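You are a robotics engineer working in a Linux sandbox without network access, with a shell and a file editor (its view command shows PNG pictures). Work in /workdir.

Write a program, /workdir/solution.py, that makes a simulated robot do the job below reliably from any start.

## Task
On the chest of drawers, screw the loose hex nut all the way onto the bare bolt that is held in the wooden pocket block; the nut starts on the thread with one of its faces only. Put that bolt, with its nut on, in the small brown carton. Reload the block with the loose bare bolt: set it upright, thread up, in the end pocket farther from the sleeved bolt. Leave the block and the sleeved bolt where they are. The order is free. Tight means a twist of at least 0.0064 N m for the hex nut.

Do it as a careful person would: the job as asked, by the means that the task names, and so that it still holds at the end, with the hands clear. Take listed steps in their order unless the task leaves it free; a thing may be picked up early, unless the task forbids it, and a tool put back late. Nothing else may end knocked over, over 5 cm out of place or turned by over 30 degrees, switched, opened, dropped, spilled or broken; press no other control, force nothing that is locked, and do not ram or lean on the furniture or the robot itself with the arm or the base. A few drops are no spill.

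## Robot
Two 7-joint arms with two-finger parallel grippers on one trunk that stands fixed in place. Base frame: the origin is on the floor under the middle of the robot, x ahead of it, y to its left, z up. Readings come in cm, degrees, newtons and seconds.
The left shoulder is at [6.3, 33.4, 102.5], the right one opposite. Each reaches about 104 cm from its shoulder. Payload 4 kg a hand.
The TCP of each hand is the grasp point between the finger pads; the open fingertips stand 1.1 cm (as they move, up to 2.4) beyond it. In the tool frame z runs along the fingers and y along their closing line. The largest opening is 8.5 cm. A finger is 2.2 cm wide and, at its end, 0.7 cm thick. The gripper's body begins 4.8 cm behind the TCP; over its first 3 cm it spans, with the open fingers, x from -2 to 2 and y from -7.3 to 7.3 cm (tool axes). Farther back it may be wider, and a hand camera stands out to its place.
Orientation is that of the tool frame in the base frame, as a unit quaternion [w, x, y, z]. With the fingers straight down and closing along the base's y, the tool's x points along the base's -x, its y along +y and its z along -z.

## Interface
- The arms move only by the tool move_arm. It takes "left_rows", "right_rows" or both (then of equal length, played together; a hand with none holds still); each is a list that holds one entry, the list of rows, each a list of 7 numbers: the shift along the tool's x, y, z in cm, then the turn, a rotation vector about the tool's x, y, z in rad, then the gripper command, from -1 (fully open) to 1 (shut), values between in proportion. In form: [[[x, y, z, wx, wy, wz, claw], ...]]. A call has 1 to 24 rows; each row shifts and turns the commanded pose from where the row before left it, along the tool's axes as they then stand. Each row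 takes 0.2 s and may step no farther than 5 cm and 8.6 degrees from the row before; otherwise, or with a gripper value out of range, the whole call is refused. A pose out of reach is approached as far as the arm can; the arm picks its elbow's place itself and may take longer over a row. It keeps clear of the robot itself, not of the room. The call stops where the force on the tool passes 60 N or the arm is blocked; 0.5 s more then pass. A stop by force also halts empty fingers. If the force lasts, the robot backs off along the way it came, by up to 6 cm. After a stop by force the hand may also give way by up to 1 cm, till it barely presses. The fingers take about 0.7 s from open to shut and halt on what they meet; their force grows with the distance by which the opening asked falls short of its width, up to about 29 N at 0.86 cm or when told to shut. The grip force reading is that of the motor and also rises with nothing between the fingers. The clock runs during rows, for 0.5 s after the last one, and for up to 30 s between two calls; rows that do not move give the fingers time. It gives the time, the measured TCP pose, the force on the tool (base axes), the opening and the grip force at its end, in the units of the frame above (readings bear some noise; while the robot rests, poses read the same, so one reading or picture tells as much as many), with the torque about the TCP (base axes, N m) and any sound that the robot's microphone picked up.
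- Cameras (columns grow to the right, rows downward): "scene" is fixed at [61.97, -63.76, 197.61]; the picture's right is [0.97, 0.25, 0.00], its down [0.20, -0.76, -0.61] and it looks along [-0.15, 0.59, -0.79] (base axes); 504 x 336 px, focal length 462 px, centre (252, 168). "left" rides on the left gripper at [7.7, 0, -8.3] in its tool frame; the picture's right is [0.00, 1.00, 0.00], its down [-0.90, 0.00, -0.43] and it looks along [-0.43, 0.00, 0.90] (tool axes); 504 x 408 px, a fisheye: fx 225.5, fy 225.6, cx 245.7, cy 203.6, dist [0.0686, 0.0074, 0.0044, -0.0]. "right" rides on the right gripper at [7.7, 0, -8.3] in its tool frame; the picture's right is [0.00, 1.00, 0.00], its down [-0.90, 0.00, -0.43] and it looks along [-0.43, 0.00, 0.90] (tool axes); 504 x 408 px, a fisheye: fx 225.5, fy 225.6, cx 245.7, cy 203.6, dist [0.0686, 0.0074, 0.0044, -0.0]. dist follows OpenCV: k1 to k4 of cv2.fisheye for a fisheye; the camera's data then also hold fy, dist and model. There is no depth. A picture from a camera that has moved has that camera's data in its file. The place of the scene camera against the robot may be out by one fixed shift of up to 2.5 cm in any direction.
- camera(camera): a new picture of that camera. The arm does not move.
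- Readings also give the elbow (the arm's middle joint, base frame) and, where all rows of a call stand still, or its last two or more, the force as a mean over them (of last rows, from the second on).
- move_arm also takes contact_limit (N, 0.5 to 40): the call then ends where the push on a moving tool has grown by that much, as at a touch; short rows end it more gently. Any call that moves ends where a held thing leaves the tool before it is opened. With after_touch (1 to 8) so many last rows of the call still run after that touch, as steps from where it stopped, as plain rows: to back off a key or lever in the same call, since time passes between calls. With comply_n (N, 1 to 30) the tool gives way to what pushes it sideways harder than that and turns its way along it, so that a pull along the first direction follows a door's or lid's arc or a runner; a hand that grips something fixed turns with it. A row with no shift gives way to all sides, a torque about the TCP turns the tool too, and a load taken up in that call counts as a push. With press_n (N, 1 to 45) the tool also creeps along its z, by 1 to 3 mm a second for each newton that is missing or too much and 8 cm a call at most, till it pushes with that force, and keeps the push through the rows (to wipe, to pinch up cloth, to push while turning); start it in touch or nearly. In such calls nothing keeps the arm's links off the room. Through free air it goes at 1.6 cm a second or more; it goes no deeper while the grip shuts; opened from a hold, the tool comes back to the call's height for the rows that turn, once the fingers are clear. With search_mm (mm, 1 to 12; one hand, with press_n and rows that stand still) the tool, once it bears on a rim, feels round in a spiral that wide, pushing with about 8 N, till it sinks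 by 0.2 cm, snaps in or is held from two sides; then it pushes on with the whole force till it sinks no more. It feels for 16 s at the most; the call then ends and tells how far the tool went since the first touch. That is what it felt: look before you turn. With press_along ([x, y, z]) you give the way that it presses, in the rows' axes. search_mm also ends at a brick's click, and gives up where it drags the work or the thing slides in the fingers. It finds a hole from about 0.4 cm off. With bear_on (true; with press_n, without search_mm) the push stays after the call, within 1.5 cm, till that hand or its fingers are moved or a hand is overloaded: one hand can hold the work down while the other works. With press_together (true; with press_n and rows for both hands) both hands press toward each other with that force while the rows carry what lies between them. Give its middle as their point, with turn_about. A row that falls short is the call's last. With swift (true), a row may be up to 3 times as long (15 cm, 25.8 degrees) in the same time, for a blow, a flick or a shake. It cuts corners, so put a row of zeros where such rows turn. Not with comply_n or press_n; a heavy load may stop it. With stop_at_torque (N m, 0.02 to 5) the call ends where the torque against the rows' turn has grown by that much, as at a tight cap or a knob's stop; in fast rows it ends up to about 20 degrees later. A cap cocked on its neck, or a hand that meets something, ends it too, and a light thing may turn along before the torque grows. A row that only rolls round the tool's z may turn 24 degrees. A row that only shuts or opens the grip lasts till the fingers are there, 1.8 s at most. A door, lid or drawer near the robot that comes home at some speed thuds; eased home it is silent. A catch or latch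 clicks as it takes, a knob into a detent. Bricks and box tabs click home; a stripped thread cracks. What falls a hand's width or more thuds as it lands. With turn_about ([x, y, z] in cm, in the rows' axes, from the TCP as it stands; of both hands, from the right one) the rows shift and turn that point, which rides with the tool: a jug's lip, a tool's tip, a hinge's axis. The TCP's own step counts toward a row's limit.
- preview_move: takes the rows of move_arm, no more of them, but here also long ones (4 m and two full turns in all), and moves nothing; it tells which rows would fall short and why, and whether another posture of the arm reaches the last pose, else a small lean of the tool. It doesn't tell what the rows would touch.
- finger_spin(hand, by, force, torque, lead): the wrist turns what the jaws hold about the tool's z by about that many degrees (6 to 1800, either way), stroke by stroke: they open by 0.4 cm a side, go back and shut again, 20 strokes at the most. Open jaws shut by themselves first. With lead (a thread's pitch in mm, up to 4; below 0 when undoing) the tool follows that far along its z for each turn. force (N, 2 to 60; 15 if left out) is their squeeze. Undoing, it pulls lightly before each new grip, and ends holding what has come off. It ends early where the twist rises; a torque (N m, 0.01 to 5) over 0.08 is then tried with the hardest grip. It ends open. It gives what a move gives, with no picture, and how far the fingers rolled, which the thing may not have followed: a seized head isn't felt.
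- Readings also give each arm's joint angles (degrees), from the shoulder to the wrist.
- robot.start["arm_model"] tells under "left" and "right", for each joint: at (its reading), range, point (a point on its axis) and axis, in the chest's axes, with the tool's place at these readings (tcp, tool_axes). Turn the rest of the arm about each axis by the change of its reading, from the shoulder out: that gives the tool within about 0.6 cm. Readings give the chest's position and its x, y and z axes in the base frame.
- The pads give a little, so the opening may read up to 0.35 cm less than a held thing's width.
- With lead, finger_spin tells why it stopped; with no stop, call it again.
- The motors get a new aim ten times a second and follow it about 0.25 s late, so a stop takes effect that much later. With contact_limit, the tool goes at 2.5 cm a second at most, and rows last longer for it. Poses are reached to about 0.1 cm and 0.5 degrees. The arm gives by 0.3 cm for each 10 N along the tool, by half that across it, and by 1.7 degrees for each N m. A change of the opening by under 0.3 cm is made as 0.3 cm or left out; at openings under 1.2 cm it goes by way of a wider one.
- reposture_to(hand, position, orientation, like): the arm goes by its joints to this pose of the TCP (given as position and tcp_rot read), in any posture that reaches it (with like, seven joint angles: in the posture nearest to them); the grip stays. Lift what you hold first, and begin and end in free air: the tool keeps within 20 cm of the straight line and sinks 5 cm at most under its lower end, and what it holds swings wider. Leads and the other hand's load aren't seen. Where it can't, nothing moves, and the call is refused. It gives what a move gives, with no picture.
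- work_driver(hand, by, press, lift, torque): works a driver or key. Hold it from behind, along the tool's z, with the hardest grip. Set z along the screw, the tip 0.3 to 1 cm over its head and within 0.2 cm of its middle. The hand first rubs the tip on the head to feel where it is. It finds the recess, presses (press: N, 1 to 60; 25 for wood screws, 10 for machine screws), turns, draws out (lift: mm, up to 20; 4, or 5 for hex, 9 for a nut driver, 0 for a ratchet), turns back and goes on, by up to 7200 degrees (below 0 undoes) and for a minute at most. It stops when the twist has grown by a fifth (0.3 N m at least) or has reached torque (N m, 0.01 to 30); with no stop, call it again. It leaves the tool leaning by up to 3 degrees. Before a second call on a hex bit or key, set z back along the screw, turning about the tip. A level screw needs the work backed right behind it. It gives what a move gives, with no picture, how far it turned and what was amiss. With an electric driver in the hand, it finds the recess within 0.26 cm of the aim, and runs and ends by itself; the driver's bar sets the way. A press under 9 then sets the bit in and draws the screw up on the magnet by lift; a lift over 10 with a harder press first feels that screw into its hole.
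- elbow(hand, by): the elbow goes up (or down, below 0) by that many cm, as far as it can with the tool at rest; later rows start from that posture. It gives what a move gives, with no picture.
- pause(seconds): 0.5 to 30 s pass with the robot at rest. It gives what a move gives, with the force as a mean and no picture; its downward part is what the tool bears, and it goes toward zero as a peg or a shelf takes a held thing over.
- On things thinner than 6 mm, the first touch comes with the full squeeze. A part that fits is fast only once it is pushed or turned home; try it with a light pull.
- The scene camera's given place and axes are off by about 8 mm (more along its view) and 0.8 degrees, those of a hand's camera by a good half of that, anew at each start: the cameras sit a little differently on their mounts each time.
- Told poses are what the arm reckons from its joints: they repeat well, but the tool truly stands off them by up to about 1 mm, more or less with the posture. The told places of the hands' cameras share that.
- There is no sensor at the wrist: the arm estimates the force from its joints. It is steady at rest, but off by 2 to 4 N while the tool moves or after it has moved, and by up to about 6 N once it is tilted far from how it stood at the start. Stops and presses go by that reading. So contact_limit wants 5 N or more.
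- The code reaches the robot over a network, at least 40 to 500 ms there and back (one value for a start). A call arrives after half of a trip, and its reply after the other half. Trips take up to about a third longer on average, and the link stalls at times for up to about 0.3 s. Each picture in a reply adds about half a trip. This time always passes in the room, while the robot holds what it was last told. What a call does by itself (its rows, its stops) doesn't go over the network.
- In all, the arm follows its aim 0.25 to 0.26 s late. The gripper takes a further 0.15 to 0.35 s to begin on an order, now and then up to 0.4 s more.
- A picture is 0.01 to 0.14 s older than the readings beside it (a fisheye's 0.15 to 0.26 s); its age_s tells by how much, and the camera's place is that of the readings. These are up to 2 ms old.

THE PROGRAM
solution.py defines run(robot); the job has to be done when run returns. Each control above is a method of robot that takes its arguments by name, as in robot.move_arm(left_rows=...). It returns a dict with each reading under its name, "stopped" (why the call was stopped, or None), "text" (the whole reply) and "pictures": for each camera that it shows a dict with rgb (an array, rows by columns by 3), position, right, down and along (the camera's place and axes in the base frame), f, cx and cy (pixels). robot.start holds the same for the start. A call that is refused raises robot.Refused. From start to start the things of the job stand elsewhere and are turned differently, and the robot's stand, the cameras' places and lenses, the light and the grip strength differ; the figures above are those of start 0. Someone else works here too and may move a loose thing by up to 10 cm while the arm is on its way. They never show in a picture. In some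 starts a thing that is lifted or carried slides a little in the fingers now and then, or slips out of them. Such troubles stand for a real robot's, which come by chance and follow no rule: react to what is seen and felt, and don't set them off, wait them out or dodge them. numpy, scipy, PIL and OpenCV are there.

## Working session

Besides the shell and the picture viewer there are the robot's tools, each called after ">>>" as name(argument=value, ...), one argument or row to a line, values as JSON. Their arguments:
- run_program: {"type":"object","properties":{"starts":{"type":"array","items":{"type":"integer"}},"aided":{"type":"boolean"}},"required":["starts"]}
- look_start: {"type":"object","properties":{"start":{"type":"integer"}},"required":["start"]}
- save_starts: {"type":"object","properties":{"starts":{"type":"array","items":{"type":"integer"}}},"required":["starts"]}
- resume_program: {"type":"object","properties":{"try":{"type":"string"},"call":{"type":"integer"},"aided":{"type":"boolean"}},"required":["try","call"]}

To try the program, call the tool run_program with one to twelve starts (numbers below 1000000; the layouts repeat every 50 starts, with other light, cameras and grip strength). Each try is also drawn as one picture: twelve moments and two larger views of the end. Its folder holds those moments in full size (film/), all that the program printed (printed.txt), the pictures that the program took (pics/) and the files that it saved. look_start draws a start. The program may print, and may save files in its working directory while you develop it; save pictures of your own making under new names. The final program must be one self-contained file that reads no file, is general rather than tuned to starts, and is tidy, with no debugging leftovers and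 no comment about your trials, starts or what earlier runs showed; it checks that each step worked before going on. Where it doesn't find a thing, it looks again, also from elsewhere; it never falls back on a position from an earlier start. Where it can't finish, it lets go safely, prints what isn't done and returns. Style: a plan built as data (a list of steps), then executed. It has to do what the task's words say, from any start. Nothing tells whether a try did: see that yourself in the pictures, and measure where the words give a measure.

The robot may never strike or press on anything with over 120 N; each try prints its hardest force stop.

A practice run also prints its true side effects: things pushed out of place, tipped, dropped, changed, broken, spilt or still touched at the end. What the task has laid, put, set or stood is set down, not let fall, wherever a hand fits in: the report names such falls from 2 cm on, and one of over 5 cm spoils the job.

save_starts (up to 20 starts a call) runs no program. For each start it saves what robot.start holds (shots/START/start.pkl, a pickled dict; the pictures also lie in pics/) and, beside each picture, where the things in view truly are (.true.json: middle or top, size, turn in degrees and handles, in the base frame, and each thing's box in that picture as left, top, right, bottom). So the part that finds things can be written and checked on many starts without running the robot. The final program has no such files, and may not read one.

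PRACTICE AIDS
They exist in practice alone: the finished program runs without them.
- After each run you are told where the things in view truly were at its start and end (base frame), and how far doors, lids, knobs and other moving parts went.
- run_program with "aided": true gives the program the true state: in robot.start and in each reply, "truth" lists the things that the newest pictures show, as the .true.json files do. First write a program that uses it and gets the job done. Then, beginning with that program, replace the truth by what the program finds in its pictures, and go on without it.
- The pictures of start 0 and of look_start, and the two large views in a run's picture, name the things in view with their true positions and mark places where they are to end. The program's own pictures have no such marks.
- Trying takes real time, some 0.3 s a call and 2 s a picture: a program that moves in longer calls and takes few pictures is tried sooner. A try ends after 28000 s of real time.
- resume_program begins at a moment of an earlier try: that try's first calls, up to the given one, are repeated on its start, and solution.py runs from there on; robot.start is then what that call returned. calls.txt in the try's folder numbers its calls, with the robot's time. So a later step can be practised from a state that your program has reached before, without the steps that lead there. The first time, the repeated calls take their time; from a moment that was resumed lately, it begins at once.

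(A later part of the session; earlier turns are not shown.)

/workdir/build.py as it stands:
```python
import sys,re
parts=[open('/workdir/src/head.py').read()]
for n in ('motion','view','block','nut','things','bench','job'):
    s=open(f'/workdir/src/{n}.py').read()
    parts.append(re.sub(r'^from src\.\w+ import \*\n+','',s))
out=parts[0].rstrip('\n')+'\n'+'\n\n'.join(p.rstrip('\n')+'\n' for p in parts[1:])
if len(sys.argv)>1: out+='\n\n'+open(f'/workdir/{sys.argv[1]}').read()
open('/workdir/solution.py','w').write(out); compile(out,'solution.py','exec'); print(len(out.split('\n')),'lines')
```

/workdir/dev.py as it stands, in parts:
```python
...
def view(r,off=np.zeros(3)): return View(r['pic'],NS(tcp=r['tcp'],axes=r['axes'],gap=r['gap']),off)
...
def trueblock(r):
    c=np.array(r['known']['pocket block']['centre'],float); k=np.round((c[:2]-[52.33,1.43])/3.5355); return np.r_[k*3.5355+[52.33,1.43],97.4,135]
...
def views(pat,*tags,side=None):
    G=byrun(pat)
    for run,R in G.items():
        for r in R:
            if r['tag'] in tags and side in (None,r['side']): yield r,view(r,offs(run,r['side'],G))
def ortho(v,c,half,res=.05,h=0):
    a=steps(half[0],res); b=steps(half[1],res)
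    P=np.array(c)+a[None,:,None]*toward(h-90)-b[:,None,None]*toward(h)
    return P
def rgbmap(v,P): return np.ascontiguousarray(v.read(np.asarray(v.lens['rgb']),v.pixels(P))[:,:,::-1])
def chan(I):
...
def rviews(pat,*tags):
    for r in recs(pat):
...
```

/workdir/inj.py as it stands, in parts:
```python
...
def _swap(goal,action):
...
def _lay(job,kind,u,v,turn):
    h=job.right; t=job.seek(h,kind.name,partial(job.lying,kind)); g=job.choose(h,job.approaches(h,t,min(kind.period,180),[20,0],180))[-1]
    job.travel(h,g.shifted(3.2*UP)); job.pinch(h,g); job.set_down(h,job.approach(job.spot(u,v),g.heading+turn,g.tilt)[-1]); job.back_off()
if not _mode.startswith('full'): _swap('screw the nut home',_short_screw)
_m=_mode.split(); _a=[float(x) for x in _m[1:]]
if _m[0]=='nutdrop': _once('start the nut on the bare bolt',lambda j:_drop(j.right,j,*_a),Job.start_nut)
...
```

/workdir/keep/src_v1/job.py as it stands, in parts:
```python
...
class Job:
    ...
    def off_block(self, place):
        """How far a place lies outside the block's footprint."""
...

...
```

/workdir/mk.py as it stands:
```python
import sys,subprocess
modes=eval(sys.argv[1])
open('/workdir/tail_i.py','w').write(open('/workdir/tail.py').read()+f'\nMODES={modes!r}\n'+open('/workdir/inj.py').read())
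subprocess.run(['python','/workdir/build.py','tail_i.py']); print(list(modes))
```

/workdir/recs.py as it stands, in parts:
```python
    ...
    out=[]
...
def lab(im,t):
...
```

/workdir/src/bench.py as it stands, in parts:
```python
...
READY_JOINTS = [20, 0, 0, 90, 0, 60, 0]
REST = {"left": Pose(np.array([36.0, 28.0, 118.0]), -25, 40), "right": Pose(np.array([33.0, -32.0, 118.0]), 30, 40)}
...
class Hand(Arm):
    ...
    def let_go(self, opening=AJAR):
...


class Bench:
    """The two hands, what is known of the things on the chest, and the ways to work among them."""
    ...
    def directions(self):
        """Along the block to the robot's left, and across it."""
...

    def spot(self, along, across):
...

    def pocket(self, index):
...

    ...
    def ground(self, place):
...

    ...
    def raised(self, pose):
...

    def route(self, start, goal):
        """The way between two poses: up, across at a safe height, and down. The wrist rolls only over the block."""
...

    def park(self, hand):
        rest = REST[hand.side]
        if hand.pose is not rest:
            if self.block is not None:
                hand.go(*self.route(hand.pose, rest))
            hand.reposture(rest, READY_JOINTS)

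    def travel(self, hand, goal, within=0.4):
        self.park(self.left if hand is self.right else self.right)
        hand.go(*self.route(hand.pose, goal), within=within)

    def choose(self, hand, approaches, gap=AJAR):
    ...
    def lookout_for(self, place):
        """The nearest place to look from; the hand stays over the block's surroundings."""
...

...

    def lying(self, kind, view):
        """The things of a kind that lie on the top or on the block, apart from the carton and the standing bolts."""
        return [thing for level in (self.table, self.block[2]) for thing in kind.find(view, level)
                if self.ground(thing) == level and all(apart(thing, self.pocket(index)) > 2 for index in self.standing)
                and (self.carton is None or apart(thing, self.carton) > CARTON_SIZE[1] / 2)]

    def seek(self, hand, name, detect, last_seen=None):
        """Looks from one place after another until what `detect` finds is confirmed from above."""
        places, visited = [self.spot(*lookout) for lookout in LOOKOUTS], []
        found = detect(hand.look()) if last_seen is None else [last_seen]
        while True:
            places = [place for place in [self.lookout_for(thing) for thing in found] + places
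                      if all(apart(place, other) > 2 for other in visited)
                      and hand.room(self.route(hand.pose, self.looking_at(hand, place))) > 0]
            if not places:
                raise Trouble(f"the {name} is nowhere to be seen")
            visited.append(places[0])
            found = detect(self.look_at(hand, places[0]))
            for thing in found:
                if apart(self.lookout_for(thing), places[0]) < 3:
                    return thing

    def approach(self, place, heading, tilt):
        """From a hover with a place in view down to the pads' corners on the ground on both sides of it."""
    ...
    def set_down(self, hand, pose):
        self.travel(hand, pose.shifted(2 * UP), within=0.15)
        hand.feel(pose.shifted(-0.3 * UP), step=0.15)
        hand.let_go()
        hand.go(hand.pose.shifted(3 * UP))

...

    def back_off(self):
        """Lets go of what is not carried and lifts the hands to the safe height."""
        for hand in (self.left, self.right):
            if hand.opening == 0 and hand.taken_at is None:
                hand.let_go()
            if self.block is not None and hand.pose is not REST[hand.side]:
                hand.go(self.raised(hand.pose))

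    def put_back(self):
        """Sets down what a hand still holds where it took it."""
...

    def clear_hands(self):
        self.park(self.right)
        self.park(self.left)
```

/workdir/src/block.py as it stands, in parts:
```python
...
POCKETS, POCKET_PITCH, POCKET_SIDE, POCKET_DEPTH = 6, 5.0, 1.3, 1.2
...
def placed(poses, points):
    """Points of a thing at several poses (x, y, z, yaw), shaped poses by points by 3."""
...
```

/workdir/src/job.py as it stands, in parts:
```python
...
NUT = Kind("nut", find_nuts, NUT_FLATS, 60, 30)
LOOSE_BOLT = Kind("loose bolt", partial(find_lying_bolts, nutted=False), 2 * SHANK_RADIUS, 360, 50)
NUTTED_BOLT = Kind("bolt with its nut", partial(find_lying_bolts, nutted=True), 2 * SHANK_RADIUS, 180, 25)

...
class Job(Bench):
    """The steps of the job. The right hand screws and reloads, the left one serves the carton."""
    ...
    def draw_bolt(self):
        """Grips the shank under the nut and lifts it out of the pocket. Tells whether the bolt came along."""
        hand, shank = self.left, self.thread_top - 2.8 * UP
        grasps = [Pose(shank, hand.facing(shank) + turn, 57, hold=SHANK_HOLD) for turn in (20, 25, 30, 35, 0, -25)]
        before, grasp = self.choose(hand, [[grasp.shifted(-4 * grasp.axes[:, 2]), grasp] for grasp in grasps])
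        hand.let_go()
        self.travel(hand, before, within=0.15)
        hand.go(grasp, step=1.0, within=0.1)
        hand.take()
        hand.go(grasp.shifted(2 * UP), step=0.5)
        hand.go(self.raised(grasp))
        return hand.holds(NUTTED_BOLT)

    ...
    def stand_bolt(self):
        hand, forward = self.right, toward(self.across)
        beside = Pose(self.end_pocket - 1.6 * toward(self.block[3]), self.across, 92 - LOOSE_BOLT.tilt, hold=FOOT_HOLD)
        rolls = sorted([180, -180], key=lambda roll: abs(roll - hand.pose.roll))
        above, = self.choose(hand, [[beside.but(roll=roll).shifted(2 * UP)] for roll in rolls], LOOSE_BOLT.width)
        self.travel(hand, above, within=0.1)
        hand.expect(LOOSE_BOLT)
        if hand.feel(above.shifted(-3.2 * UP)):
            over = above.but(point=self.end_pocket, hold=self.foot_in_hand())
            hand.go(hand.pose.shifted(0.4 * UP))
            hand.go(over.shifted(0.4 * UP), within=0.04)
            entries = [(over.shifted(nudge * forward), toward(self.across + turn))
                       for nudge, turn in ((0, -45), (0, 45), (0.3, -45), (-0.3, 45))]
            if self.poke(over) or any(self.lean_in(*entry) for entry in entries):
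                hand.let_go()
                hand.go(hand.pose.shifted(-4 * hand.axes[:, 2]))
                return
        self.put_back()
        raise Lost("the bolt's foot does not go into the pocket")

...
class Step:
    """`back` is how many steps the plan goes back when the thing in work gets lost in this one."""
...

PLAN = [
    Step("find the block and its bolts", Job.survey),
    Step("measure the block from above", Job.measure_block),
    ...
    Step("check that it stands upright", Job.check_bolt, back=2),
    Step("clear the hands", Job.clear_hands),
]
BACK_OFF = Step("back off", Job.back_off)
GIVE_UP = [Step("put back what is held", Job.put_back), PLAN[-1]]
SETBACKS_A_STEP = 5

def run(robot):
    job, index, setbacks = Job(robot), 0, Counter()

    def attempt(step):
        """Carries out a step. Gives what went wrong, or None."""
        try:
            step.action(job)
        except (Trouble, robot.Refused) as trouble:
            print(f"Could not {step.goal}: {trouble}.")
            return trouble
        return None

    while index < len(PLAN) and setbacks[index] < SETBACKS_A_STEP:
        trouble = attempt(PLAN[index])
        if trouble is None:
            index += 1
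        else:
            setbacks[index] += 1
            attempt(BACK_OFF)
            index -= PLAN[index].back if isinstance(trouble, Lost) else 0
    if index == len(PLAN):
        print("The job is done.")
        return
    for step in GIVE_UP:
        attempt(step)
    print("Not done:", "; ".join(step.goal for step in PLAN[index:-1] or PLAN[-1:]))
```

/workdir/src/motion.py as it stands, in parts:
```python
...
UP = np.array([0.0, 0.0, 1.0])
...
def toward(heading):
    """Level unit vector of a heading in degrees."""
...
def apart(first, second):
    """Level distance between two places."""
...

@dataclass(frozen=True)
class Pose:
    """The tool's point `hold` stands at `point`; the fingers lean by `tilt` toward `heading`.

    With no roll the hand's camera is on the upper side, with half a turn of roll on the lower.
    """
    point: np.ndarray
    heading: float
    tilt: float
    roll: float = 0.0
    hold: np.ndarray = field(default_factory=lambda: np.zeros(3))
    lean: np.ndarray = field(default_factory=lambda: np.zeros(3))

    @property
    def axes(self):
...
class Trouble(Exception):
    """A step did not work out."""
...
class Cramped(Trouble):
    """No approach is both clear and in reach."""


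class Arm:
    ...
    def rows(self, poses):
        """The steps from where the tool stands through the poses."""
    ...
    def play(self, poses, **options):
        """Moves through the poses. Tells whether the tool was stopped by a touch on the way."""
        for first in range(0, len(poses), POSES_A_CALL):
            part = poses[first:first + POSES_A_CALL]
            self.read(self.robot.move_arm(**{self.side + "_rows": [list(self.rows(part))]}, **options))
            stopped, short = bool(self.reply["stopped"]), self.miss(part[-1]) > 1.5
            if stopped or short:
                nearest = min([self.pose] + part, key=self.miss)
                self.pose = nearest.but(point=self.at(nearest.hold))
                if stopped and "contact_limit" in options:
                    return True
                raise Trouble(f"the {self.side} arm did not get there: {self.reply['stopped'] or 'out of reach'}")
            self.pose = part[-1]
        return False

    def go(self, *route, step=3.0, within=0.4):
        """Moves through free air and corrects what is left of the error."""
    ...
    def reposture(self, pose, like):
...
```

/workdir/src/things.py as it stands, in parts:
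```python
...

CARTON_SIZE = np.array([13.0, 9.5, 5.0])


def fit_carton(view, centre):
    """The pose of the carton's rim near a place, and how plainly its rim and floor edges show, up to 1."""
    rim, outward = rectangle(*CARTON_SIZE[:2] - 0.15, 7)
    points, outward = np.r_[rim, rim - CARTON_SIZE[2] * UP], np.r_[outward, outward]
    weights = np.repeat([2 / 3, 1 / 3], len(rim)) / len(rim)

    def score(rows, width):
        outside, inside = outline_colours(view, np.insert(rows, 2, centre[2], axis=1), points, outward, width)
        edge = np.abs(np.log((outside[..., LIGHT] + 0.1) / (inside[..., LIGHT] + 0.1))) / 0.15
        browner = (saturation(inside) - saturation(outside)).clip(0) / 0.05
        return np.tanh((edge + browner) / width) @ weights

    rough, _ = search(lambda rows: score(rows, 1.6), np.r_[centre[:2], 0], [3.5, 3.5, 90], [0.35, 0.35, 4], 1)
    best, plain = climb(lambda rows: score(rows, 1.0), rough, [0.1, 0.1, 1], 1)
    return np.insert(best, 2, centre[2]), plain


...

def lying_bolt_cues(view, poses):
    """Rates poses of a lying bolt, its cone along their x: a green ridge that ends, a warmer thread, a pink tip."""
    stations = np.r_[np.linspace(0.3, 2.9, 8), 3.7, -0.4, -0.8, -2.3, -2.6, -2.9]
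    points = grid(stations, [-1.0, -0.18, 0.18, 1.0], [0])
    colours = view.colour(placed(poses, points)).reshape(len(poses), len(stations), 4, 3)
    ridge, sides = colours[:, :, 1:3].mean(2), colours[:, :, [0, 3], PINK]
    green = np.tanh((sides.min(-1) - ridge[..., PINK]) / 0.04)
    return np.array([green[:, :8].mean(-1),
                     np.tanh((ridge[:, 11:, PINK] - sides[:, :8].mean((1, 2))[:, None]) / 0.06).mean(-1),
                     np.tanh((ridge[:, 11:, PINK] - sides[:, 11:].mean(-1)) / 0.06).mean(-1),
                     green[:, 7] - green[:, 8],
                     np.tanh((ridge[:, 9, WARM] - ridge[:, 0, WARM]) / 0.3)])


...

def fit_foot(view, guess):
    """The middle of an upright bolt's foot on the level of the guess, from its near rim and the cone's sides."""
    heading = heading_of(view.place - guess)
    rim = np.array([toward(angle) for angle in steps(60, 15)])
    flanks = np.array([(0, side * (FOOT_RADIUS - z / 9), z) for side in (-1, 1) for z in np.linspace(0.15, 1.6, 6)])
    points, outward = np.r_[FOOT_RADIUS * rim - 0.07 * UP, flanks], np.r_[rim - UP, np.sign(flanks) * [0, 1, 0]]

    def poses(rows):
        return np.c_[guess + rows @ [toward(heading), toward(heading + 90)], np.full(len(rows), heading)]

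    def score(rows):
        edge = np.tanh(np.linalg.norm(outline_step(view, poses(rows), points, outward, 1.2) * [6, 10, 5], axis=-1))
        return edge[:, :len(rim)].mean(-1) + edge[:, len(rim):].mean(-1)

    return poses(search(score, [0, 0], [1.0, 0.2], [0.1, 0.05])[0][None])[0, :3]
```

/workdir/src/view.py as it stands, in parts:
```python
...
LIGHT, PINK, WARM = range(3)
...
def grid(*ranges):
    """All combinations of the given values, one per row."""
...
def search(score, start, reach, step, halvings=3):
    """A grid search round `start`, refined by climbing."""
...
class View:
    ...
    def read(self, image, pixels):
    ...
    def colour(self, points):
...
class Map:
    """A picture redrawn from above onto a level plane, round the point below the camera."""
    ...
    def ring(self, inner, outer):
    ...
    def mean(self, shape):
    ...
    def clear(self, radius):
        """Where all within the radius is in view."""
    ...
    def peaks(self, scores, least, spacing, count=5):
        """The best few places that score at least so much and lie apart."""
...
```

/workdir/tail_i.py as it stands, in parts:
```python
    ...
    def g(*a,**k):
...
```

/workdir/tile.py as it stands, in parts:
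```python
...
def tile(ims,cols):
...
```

View /workdir/v/a.png

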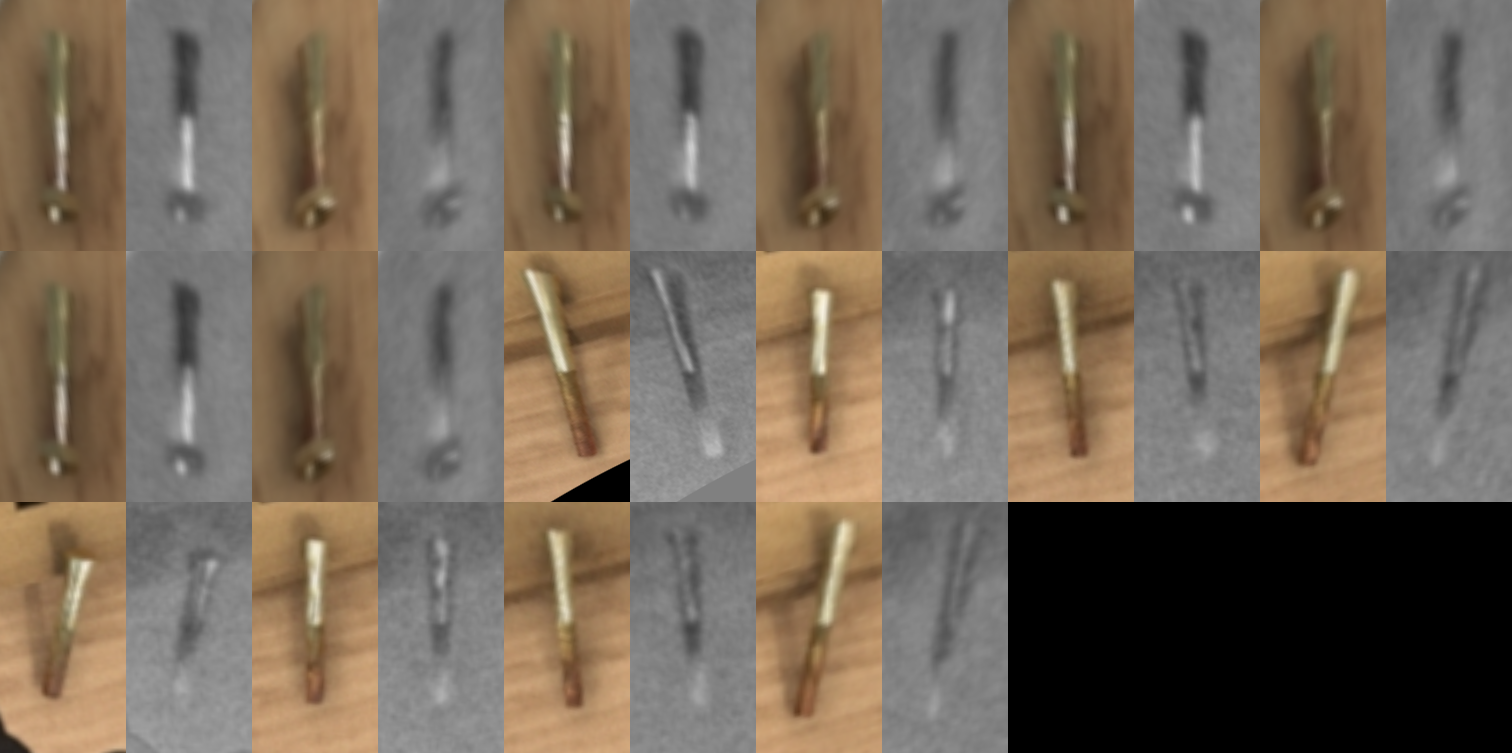

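```bash
cd /workdir && python - <<'EOF'
p='src/things.py'; s=open(p).read()
old=s[s.index("def lying_bolt_cues"):s.index("def fit_foot")]
new='''def lying_bolt_cues(view, poses, end):
    """Rates poses of a lying bolt, its cone along their x: a green ridge that ends, a warmer thread, the other end."""
    end_stations, end_tint = end
    stations = np.r_[np.linspace(0.3, 2.9, 8), 3.7, -0.4, end_stations]
    points = grid(stations, [-1.0, -0.18, 0.18, 1.0], [0])
    colours = view.colour(placed(poses, points)).reshape(len(poses), len(stations), 4, 3)
    ridge, sides = colours[:, :, 1:3].mean(2), colours[:, :, [0, 3], PINK]
    green = np.tanh((sides.min(-1) - ridge[..., PINK]) / 0.04)
    return np.array([green[:, :8].mean(-1),
                     np.tanh((ridge[:, 10:, PINK] - sides[:, :8].mean((1, 2))[:, None]) / end_tint).mean(-1),
                     np.tanh((ridge[:, 10:, PINK] - sides[:, 10:].mean(-1)) / end_tint).mean(-1),
                     green[:, 7] - green[:, 8],
                     np.tanh((ridge[:, 9, WARM] - ridge[:, 0, WARM]) / 0.3)])


def find_lying_bolts(view, level, end):
    """Poses of the bolts with such an end that lie on a level, best first."""
    plane = Map(view, level + 0.5, 0.2)
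    green = (plane.mean(plane.ring(1.2, 1.6)) - plane.mean(plane.ring(0, 0.5)))[..., PINK]
    woody = np.abs(plane.mean(plane.ring(0, 1.6))[..., PINK]) < 0.03
    fits = []
    for place in plane.peaks(green * woody * plane.clear(0.8), 0.012, 2.5, 12):
        def poses(rows):
            turned = np.radians(rows[:, 2])
            shift = (rows[:, 0] + 1j * rows[:, 1]) * np.exp(1j * turned)
            return np.c_[place + np.c_[shift.real, shift.imag, 0 * turned], rows[:, 2]]

        best, plain = search(lambda rows: [1, 0.4, 0.3, 0.15, 0.15] @ lying_bolt_cues(view, poses(rows), end),
                             [-1.6, 0, 0], [1.5, 0.2, 180], [0.3, 0.2, 5])
        if (lying_bolt_cues(view, poses(best[None]), end)[:3, 0] > [0.5, 0.45, 0.1]).all():
            fits.append((poses(best[None])[0], plain))
    return [pose for pose, _ in sorted(fits, key=lambda fit: -fit[1])]


'''
s=s.replace(old,new)
s=s.replace("CARTON_SIZE = np.array([13.0, 9.5, 5.0])\n","""CARTON_SIZE = np.array([13.0, 9.5, 5.0])

# A bolt's threaded end: places along the bolt from its middle, and how much pinker than wood it is there.
BARE_END, NUTTED_END = ([-2.3, -2.6, -2.9], 0.06), ([-2.8, -3.0, -3.2], -0.03)
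""")
open(p,'w').write(s)
p='src/job.py'; s=open(p).read()
s=s.replace("nutted=False","end=BARE_END").replace("nutted=True","end=NUTTED_END"); open(p,'w').write(s)
EOF
cat > t22.py <<'EOF'
from dev import *
from src.job import *
np.set_printoptions(precision=2,suppress=True,linewidth=200)
ims=[]
for pat in ('021*','022*','024_start313','024_start325'):
  for r,v in rviews(pat,'lay_bolt-look_from','lay_bolt-bolt_in_carton','take_bolt-pick'):
    if r['tag']=='take_bolt-pick' and int(r['file'].split('rec_')[1][:3])>23: continue
    b=Bench.__new__(Bench); b.block=B=r['block']
    f=[x for lv in (95.2,97.4) for x in find_lying_bolts(v,lv,NUTTED_END) if (lv>96)==(b.off_block(x)==0)]
    print(r['file'][14:40],[(b.directions@(x[:3]-B[:3]),round(apart(x,r['carton']),1),lying_bolt_cues(v,x[None],NUTTED_END)[:,0]) for x in f])
    for x in f[:2] or [r['carton']-[0,0,4.4,0]]:
        P=ortho(v,x[:3],(2.5,5),.05,x[3]); ims.append(lab(np.hstack([rgbmap(v,P),chan(v.colour(P))[1]]),r['run'][-3:]+('' if f else ' miss')))
cv2.imwrite('v/a.png',tile(ims,8))
EOF
python t22.py
```

```text
021_start15/rec_015_lay_bo []
021_start4/rec_017_lay_bol []
022_start200/rec_013_lay_b [(array([ 8.7 , 15.67]), 0.3, array([0.86, 0.78, 0.58, 0.69, 0.64], dtype=float32))]
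022_start201/rec_013_lay_b [(array([16.18, 14.87]), 0.8, array([0.89, 0.65, 0.52, 0.49, 0.03], dtype=float32)), (array([16.16, 14.85]), 0.9, array([0.88, 0.64, 0.53, 0.5 , 0.05], dtype=float32))]
022_start202/rec_013_lay_b [(array([14.83, 19.24]), 0.3, array([0.89, 0.88, 0.81, 1.27, 0.54], dtype=float32)), (array([15.  , 19.24]), 0.2, array([0.89, 0.87, 0.8 , 1.26, 0.59], dtype=float32))]
022_start203/rec_013_lay_b [(array([18.55, 19.59]), 0.2, array([0.85, 0.84, 0.83, 0.6 , 0.7 ], dtype=float32))]
022_start205/rec_013_lay_b [(array([16.3 , 16.74]), 0.4, array([0.86, 0.79, 0.6 , 0.78, 0.49], dtype=float32)), (array([16.26, 16.74]), 0.4, array([0.87, 0.79, 0.6 , 0.74, 0.47], dtype=float32))]
022_start206/rec_013_lay_b [(array([17.93, 25.42]), 0.3, array([0.88, 0.83, 0.81, 0.73, 0.31], dtype=float32)), (array([17.94, 25.42]), 0.3, array([0.88, 0.82, 0.8 , 0.75, 0.33], dtype=float32))]
022_start207/rec_013_lay_b [(array([ 7.72, 23.33]), 0.2, array([0.89, 0.9 , 0.82, 0.65, 0.61], dtype=float32))]
022_start208/rec_013_lay_b [(array([15.27, 21.38]), 0.2, array([0.9 , 0.92, 0.88, 1.14, 0.48], dtype=float32)), (array([15.27, 21.37]), 0.2, array([0.9 , 0.92, 0.88, 1.14, 0.49], dtype=float32))]
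022_start209/rec_013_lay_b [(array([11.02, 18.51]), 0.2, array([0.89, 0.87, 0.85, 1.12, 0.63], dtype=float32))]
022_start210/rec_013_lay_b [(array([11.11, 18.87]), 0.4, array([0.9 , 0.89, 0.88, 0.83, 0.36], dtype=float32)), (array([11.11, 18.87]), 0.4, array([0.9 , 0.89, 0.88, 0.82, 0.37], dtype=float32))]
022_start211/rec_014_lay_b [(array([20.99, 15.17]), 0.8, array([0.64, 0.9 , 0.86, 0.56, 0.4 ], dtype=float32))]
022_start212/rec_014_lay_b [(array([12.6 , 14.24]), 0.2, array([0.88, 0.82, 0.8 , 1.06, 0.43], dtype=float32)), (array([12.6 , 14.23]), 0.2, array([0.87, 0.83, 0.8 , 1.06, 0.4 ], dtype=float32))]
024_start313/rec_013_lay_b [(array([ 5.89, 22.5 ]), 0.4, array([0.81, 0.66, 0.68, 0.82, 0.67], dtype=float32))]
024_start325/rec_012_lay_b []
024_start325/rec_014_take_ []
024_start325/rec_015_take_ [(array([-24.73,  -0.21]), 40.8, array([0.7 , 0.88, 0.83, 1.21, 0.34], dtype=float32)), (array([  8.72, -33.83]), 58.9, array([0.57, 1.  , 1.  , 1.39, 0.27], dtype=float32))]
024_start325/rec_016_take_ [(array([-25.3 ,  -0.31]), 41.3, array([ 0.89,  0.87,  0.79,  1.12, -0.55], dtype=float32)), (array([-14.94,  -6.4 ]), 38.5, array([0.79, 0.49, 0.22, 0.51, 0.  ], dtype=float32))]
024_start325/rec_017_take_ [(array([-25.19,  -0.26]), 41.2, array([0.87, 0.85, 0.85, 0.53, 0.28], dtype=float32)), (array([-25.18,  -0.26]), 41.2, array([0.88, 0.86, 0.85, 0.51, 0.28], dtype=float32))]
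024_start325/rec_018_take_ []
024_start325/rec_019_take_ [(array([ 12.75, -48.68]), 73.9, array([0.99, 1.  , 0.95, 1.65, 0.07], dtype=float32)), (array([-15.21,  -5.92]), 38.2, array([ 0.52,  0.46,  0.13,  1.49, -0.  ], dtype=float32))]
024_start325/rec_020_take_ []
024_start325/rec_021_take_ []
024_start325/rec_022_take_ [(array([-15.09,  -7.37]), 39.4, array([0.78, 0.89, 0.55, 0.95, 0.74], dtype=float32)), (array([-24.82,  -0.18]), 40.8, array([0.8 , 0.76, 0.64, 0.76, 0.18], dtype=float32)), (array([-15.08,  -5.84]), 38.1, array([0.71, 0.95, 0.6 , 0.98, 0.08], dtype=float32))]
024_start325/rec_023_take_ [(array([ 25.05, -37.15]), 64.6, array([ 0.95,  0.94,  0.99,  1.13, -0.06], dtype=float32))]
```

View /workdir/v/a.png

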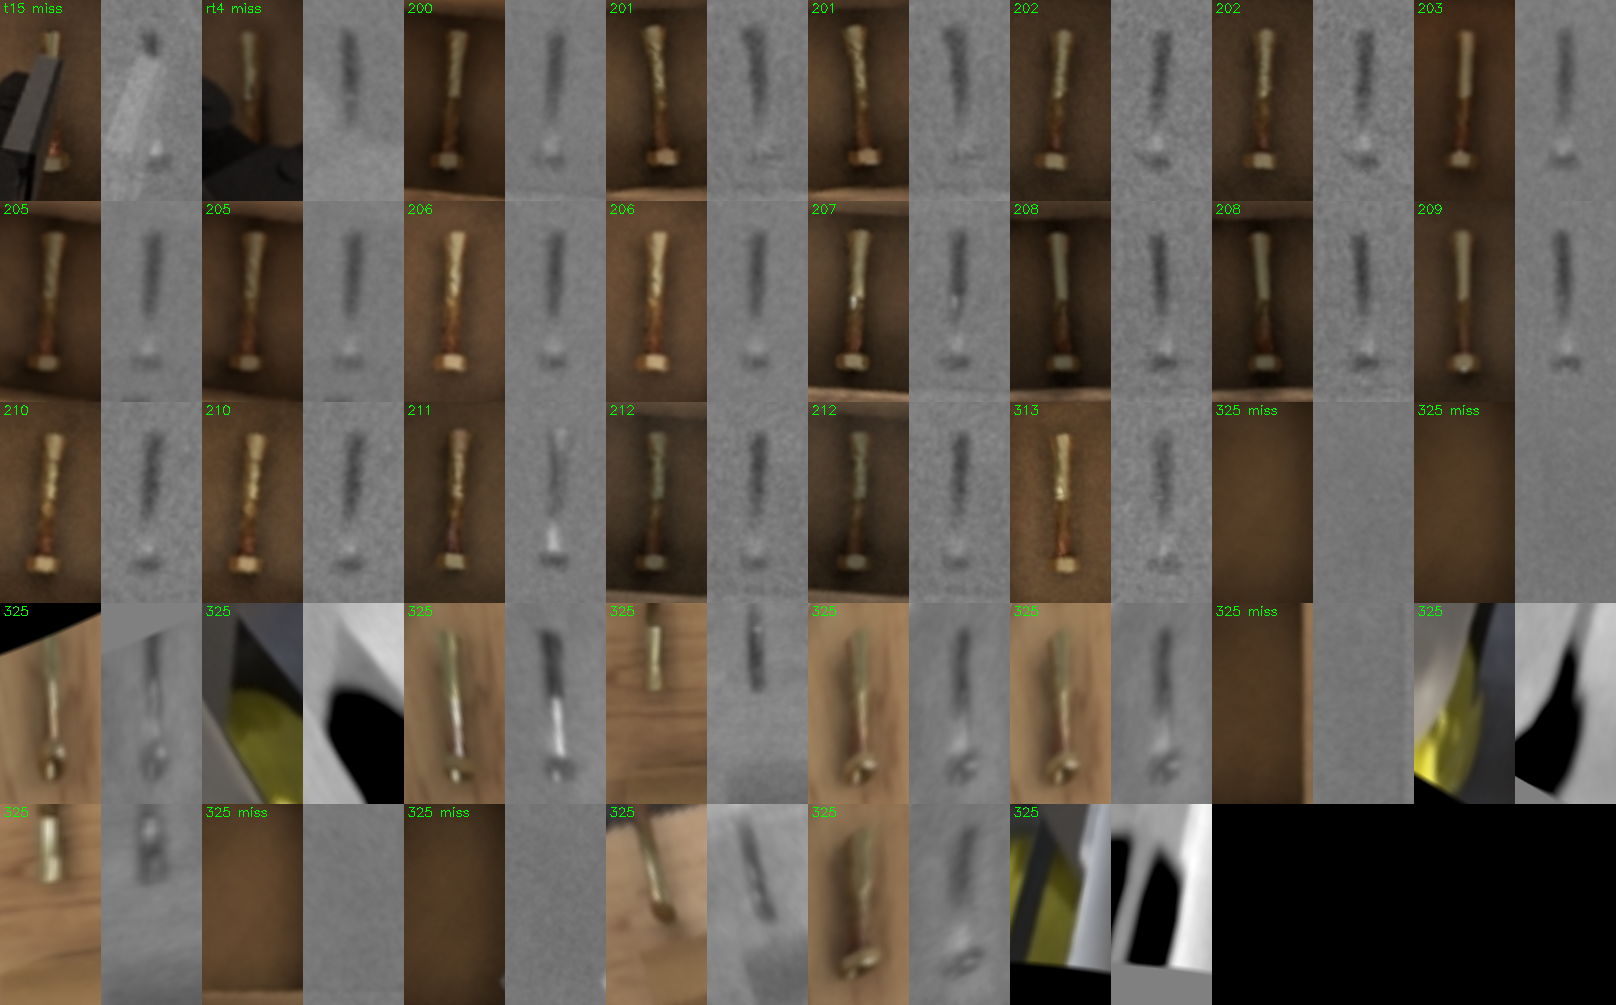

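```bash
cd /workdir && python - <<'EOF'
p='src/things.py'; s=open(p).read()
old=s[s.index("def lying_bolt_cues"):s.index("def find_lying_bolts")]
new='''def lying_bolt_cues(view, poses, end):
    """Rates poses of a lying bolt, its cone along their x: a green ridge on wood, the threaded end, their borders."""
    stations = np.r_[np.linspace(0.3, 2.9, 8), 3.7, -0.4, end.stations]
    points = grid(stations, [-1.0, -0.18, 0.18, 1.0], [0])
    colours = view.colour(placed(poses, points)).reshape(len(poses), len(stations), 4, 3)
    ridge, sides = colours[:, :, 1:3].mean(2), colours[:, :, [0, 3], PINK]
    green = np.tanh((sides.min(-1) - ridge[..., PINK]) / 0.04) * (np.abs(sides).min(-1) < 0.06)
    return np.array([green[:, :8].mean(-1),
                     np.tanh((ridge[:, 10:, PINK] - sides[:, :8].mean((1, 2))[:, None]) / end.tint).mean(-1),
                     np.tanh((ridge[:, 10:, PINK, None] - sides[:, 10:]) / end.tint).mean(1).min(-1),
                     green[:, 7] - green[:, 8],
                     np.tanh((ridge[:, 9, WARM] - ridge[:, 0, WARM]) / 0.3)])


'''
s=s.replace(old,new)
s=s.replace("[0.5, 0.45, 0.1]","[0.5, 0.45, end.contrast]")
old=s[s.index("\n# A bolt's threaded end"):s.index("def fit_carton")]
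new='''

@dataclass(frozen=True)
class BoltEnd:
    """Places along a bolt from its middle, how much pinker than wood they are, and their least contrast sideways."""
    stations: tuple
    tint: float
    contrast: float


BARE_END, NUTTED_END = BoltEnd((-2.3, -2.6, -2.9), 0.06, 0.0), BoltEnd((-2.8, -3.0, -3.2), -0.03, 0.35)


'''
s=s.replace(old,new)
open(p,'w').write(s)

p='src/bench.py'; s=open(p).read()
old=s[s.index("    def park(self, hand):"):s.index("    def travel(")]
new='''    def park(self, hand):
        """Lifts the hand, takes it aside as far as its joints allow, and has the arm take its resting posture."""
        rest = REST[hand.side]
        if hand.pose is not rest:
            if self.block is not None:
                hand.go(self.raised(hand.pose))
                with suppress(Cramped):
                    hand.go(*self.route(hand.pose, rest))
            hand.reposture(rest, READY_JOINTS)

'''
s=s.replace(old,new)
old=s[s.index("    def lying(self"):s.index("    def seek(")]
new='''    def lying(self, kind, view):
        """The things of a kind that lie on the top or on the block, clear of the pockets and the carton."""
        return [thing for level in (self.table, self.block[2]) for thing in kind.find(view, level)
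                if self.ground(thing) == level and apart(thing, self.lookout_for(thing)) < 13
                and all(apart(thing, self.pocket(index)) > 1.6 for index in range(POCKETS))
                and (self.carton is None or apart(thing, self.carton) > CARTON_SIZE[1] / 2)]

'''
s=s.replace(old,new)
s=s.replace('''        hand.let_go()
        detect = partial(self.lying, kind)''','''        self.put_back(hand)
        detect = partial(self.lying, kind)''')
old=s[s.index("    def back_off(self):"):]
new='''    def put_back(self, hand):
        """Sets down what the hand still holds where it took it, and leaves the fingers ajar."""
        if hand.taken_at is not None and hand.gap > 0.5:
            self.set_down(hand, hand.taken_at)
        else:
            hand.let_go()

    def back_off(self):
        """Lets go of what is not carried and takes both hands to their rests."""
        for hand in (self.left, self.right):
            if hand.opening == 0 and hand.taken_at is None:
                hand.let_go()
            self.park(hand)

    def empty_hands(self):
        self.put_back(self.left)
        self.put_back(self.right)
'''
s=s.replace(old,new)
open(p,'w').write(s)

p='src/motion.py'; s=open(p).read()
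s=s.replace('''    """No approach is both clear and in reach."""''','''    """The hand has no room, or the arm cannot reach."""''')
old=s[s.index("                if stopped and \"contact_limit\""):s.index("            self.pose = part[-1]")]
print(old)
open(p,'w').write(s)
EOF
grep -n "stopped" runs/024_start331/calls.txt | head; grep -rh "out of reach\|force\b.*stop\|blocked" runs/024_start331/*.txt | head -5
```

```text
                if stopped and "contact_limit" in options:
                    return True
                raise Trouble(f"the {self.side} arm did not get there: {self.reply['stopped'] or 'out of reach'}")

    ! ['travel'] ['right hand out of reach, approached as far as the arm can: row 14 (row 14: joint 6 at its end (1 is at the shoulder); short by 0.3 cm and 5.0 degrees)']
Could not pick up the loose bolt: the right arm did not get there: out of reach.
Could not pick up the loose bolt: the right arm did not get there: out of reach.
```

```bash
cd /workdir && python - <<'EOF'
p='src/motion.py'; s=open(p).read()
s=s.replace('''                if stopped and "contact_limit" in options:
                    return True
                raise Trouble(f"the {self.side} arm did not get there: {self.reply['stopped'] or 'out of reach'}")
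''','''                if not stopped:
                    raise Cramped(f"the {self.side} arm does not reach there")
                if "contact_limit" not in options:
                    raise Trouble(f"the {self.side} arm was stopped: {self.reply['stopped']}")
                return True
''')
open(p,'w').write(s)
p='src/bench.py'; s=open(p).read()
s=s.replace("def back_off(self):","def clear_hands(self):"); open(p,'w').write(s)
p='src/job.py'; s=open(p).read()
s=s.replace("        hand.let_go()\n        self.travel(hand, before, within=0.15)","        self.travel(hand, before, within=0.15)")
s=s.replace('''        hand, shank = self.left, self.thread_top - 2.8 * UP
''','''        hand, shank = self.left, self.thread_top - 2.8 * UP
        self.put_back(hand)
''')
s=s.replace("        self.put_back()\n","        self.put_back(hand)\n")
s=s.replace('''PLAN = [
    Step("find the block''','''CLEAR_HANDS = Step("clear the hands", Job.clear_hands)
PLAN = [
    Step("find the block''')
s=s.replace('''    Step("clear the hands", Job.clear_hands),
]
BACK_OFF = Step("back off", Job.back_off)
GIVE_UP = [Step("put back what is held", Job.put_back), PLAN[-1]]
''','''    CLEAR_HANDS,
]
GIVE_UP = [Step("put back what is held", Job.empty_hands), CLEAR_HANDS]
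''')
s=s.replace("attempt(BACK_OFF)","attempt(CLEAR_HANDS)")
open(p,'w').write(s)
p='inj.py'; s=open(p).read()
s=s.replace("job.back_off()","job.clear_hands()")
s=s.replace("""if not _mode.startswith('full'): _swap('screw the nut home',_short_screw)
_m=_mode.split();""","""if not _mode.startswith(('full','boltdrop')): _swap('screw the nut home',_short_screw)
_m=_mode.split();""")
s=s.replace("""job.set_down(h,job.approach(job.spot(u,v),g.heading+turn,g.tilt)[-1])""","""job.set_down(h,job.approach(job.spot(u,v),g.heading+turn,g.tilt)[-1])""")
open(p,'w').write(s)
EOF
python t22.py | grep -v "^022" | cut -c1-260
cat > t23.py <<'EOF'
from dev import *
from src.job import *
np.set_printoptions(precision=2,suppress=True,linewidth=200)
R=collections.defaultdict(list)
for r,v in list(rviews('022*','pick_loose_bolt','pick_loose_bolt-seek','measure_pocket'))+list(views('01*','loose_high','loose_low')):
    B=r['block'] if 'block' in r else trueblock(r); n=B[:3]-15*toward(135)-10.5*toward(45)
    f=find_lying_bolts(v,95.,BARE_END); g=[p for p in f if apart(p,n)<1.5]; h=[p for p in find_lying_bolts(v,95.,NUTTED_END) if apart(p,n)<6]
    R[r['tag']].append([len(g)>0,len(f)-len(g),len(h),*(lying_bolt_cues(v,g[0][None],BARE_END)[:3,0] if g else [np.nan]*3)])
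for k,a in R.items(): a=np.array(a,float); print(k,len(a),np.nanmean(a,0),np.nanmin(a,0))
EOF
python t23.py
```

```text
021_start15/rec_015_lay_bo []
021_start4/rec_017_lay_bol []
024_start313/rec_013_lay_b [(array([ 5.81, 22.52]), 0.4, array([0.8 , 0.6 , 0.6 , 0.82, 0.69], dtype=float32))]
024_start325/rec_012_lay_b []
024_start325/rec_014_take_ []
024_start325/rec_015_take_ [(array([-24.71,  -0.2 ]), 40.7, array([0.7 , 0.88, 0.83, 1.22, 0.34], dtype=float32))]
024_start325/rec_016_take_ []
024_start325/rec_017_take_ [(array([-25.19,  -0.26]), 41.2, array([0.87, 0.85, 0.84, 0.53, 0.28], dtype=float32)), (array([-25.18,  -0.26]), 41.2, array([0.88, 0.86, 0.85, 0.51, 0.28], dtype=float32))]
024_start325/rec_018_take_ []
024_start325/rec_019_take_ [(array([ 12.85, -45.42]), 70.6, array([ 1.  ,  0.86,  0.91,  1.  , -0.15], dtype=float32))]
024_start325/rec_020_take_ []
024_start325/rec_021_take_ []
024_start325/rec_022_take_ [(array([-24.82,  -0.18]), 40.8, array([0.8 , 0.76, 0.62, 0.76, 0.18], dtype=float32))]
024_start325/rec_023_take_ [(array([ 25.28, -37.16]), 64.7, array([ 0.92,  0.96,  0.87,  0.93, -0.  ], dtype=float32))]
measure_pocket 24 [0.5  0.17 0.04 0.81 0.82 0.75] [0.   0.   0.   0.72 0.67 0.57]
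pick_loose_bolt-seek 12 [1.   0.   0.   0.84 0.82 0.67] [1.   0.   0.   0.72 0.7  0.53]
pick_loose_bolt 12 [1.   0.5  0.   0.89 0.8  0.39] [1.   0.   0.   0.85 0.73 0.24]
loose_high 17 [1.   0.06 0.06 0.85 0.86 0.75] [1.   0.   0.   0.71 0.75 0.59]
loose_low 17 [1.   0.41 0.   0.88 0.79 0.43] [1.   0.   0.   0.85 0.69 0.09]
```

```bash
cd /workdir && sed -i 's/BoltEnd((-2.3, -2.6, -2.9), 0.06, 0.0)/BoltEnd((-2.3, -2.6, -2.9), 0.06, -0.2)/' src/things.py && cat > t23.py <<'EOF'
from dev import *
from src.job import *
np.set_printoptions(precision=2,suppress=True,linewidth=200)
ims=[]; N=0
for r,v in list(rviews('022*','pick_loose_bolt','pick_loose_bolt-seek','measure_pocket'))+list(rviews('024_start313','pick_loose_bolt-pick'))+list(rviews('024_start329','pick_loose_bolt-pick'))[:14]:
    b=Bench.__new__(Bench); b.block=B=r['block']; b.carton=r['carton']; n=B[:3]-15*toward(135)-10.5*toward(45); N+=1
    if '329' in r['run']: n=np.array(r['known']['L']['centre'])
    for x in b.lying(LOOSE_BOLT,v):
        if apart(x,n)>1.5: print(r['file'][14:50],b.directions@(x[:3]-B[:3]),x[2],lying_bolt_cues(v,x[None],BARE_END)[:,0]); ims.append(rgbmap(v,ortho(v,x[:3],(2.5,5),.05,x[3])))
print(N)
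if ims: cv2.imwrite('v/a.png',tile(ims,12))
EOF
python t23.py
```

```text
022_start200/rec_016_pick_loose_bolt [-14.92   1.62] 97.88897361248947 [0.52 0.49 0.06 0.34 0.  ]
022_start203/rec_015_measure_pocket. [ 4.9  -0.24] 98.10065190637138 [0.83 0.94 0.73 1.36 0.06]
022_start203/rec_015_measure_pocket. [ 4.9  -0.23] 98.10065190637138 [0.83 0.94 0.73 1.34 0.06]
022_start205/rec_015_measure_pocket. [4.99 0.06] 97.88884781734963 [0.62 0.88 0.7  1.43 0.03]
022_start206/rec_015_measure_pocket. [ 4.59 -0.35] 97.86895189571825 [0.55 0.54 0.42 0.89 0.02]
022_start206/rec_017_pick_loose_bolt [-15.53 -12.43] 95.46895189571825 [0.53 0.88 0.05 1.24 0.01]
022_start207/rec_015_measure_pocket. [ 5.02 -0.11] 97.83023000821352 [0.57 0.92 0.74 0.8  0.  ]
022_start207/rec_017_pick_loose_bolt [-15.75 -12.04] 95.43023000821351 [ 0.55  0.88  0.04  1.23 -0.  ]
022_start208/rec_015_measure_pocket. [ 5.41 -0.29] 97.90984835460954 [0.81 0.99 0.9  0.13 0.02]
022_start208/rec_017_pick_loose_bolt [-15.67 -12.17] 95.50984835460953 [0.58 0.93 0.13 1.2  0.03]
022_start209/rec_015_measure_pocket. [ 5.36 -0.32] 97.88904527742253 [0.64 0.97 0.82 0.1  0.  ]
022_start209/rec_017_pick_loose_bolt [-15.67 -12.04] 95.48904527742252 [ 0.61  0.9   0.01  1.4  -0.  ]
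024_start329/rec_016_pick_loose_bolt [-14.75 -11.97] 95.51958739788425 [ 0.61  0.93 -0.03  0.39  0.04]
66
```

```bash
cd /workdir && python - <<'EOF'
p='src/bench.py'; s=open(p).read()
s=s.replace('''                and all(apart(thing, self.pocket(index)) > 1.6 for index in range(POCKETS))
''','''                and all(apart(thing, self.pocket(i)) > (3.5 if i in self.standing else 1.6) for i in range(POCKETS))
''')
open(p,'w').write(s)
EOF
python mk.py "{364:'flip',367:'nutdrop -6 9 14',370:'nutlay -6 5.5 0',373:'boltdrop 0 10 12',375:'boltdrop 8 9 12',379:'loosedrop -12 -8.5 12',381:'looselay -8 -8.5 60',382:'looselay -21 -9 -70'}"
```

```text
1395 lines
[364, 367, 370, 373, 375, 379, 381, 382]
```

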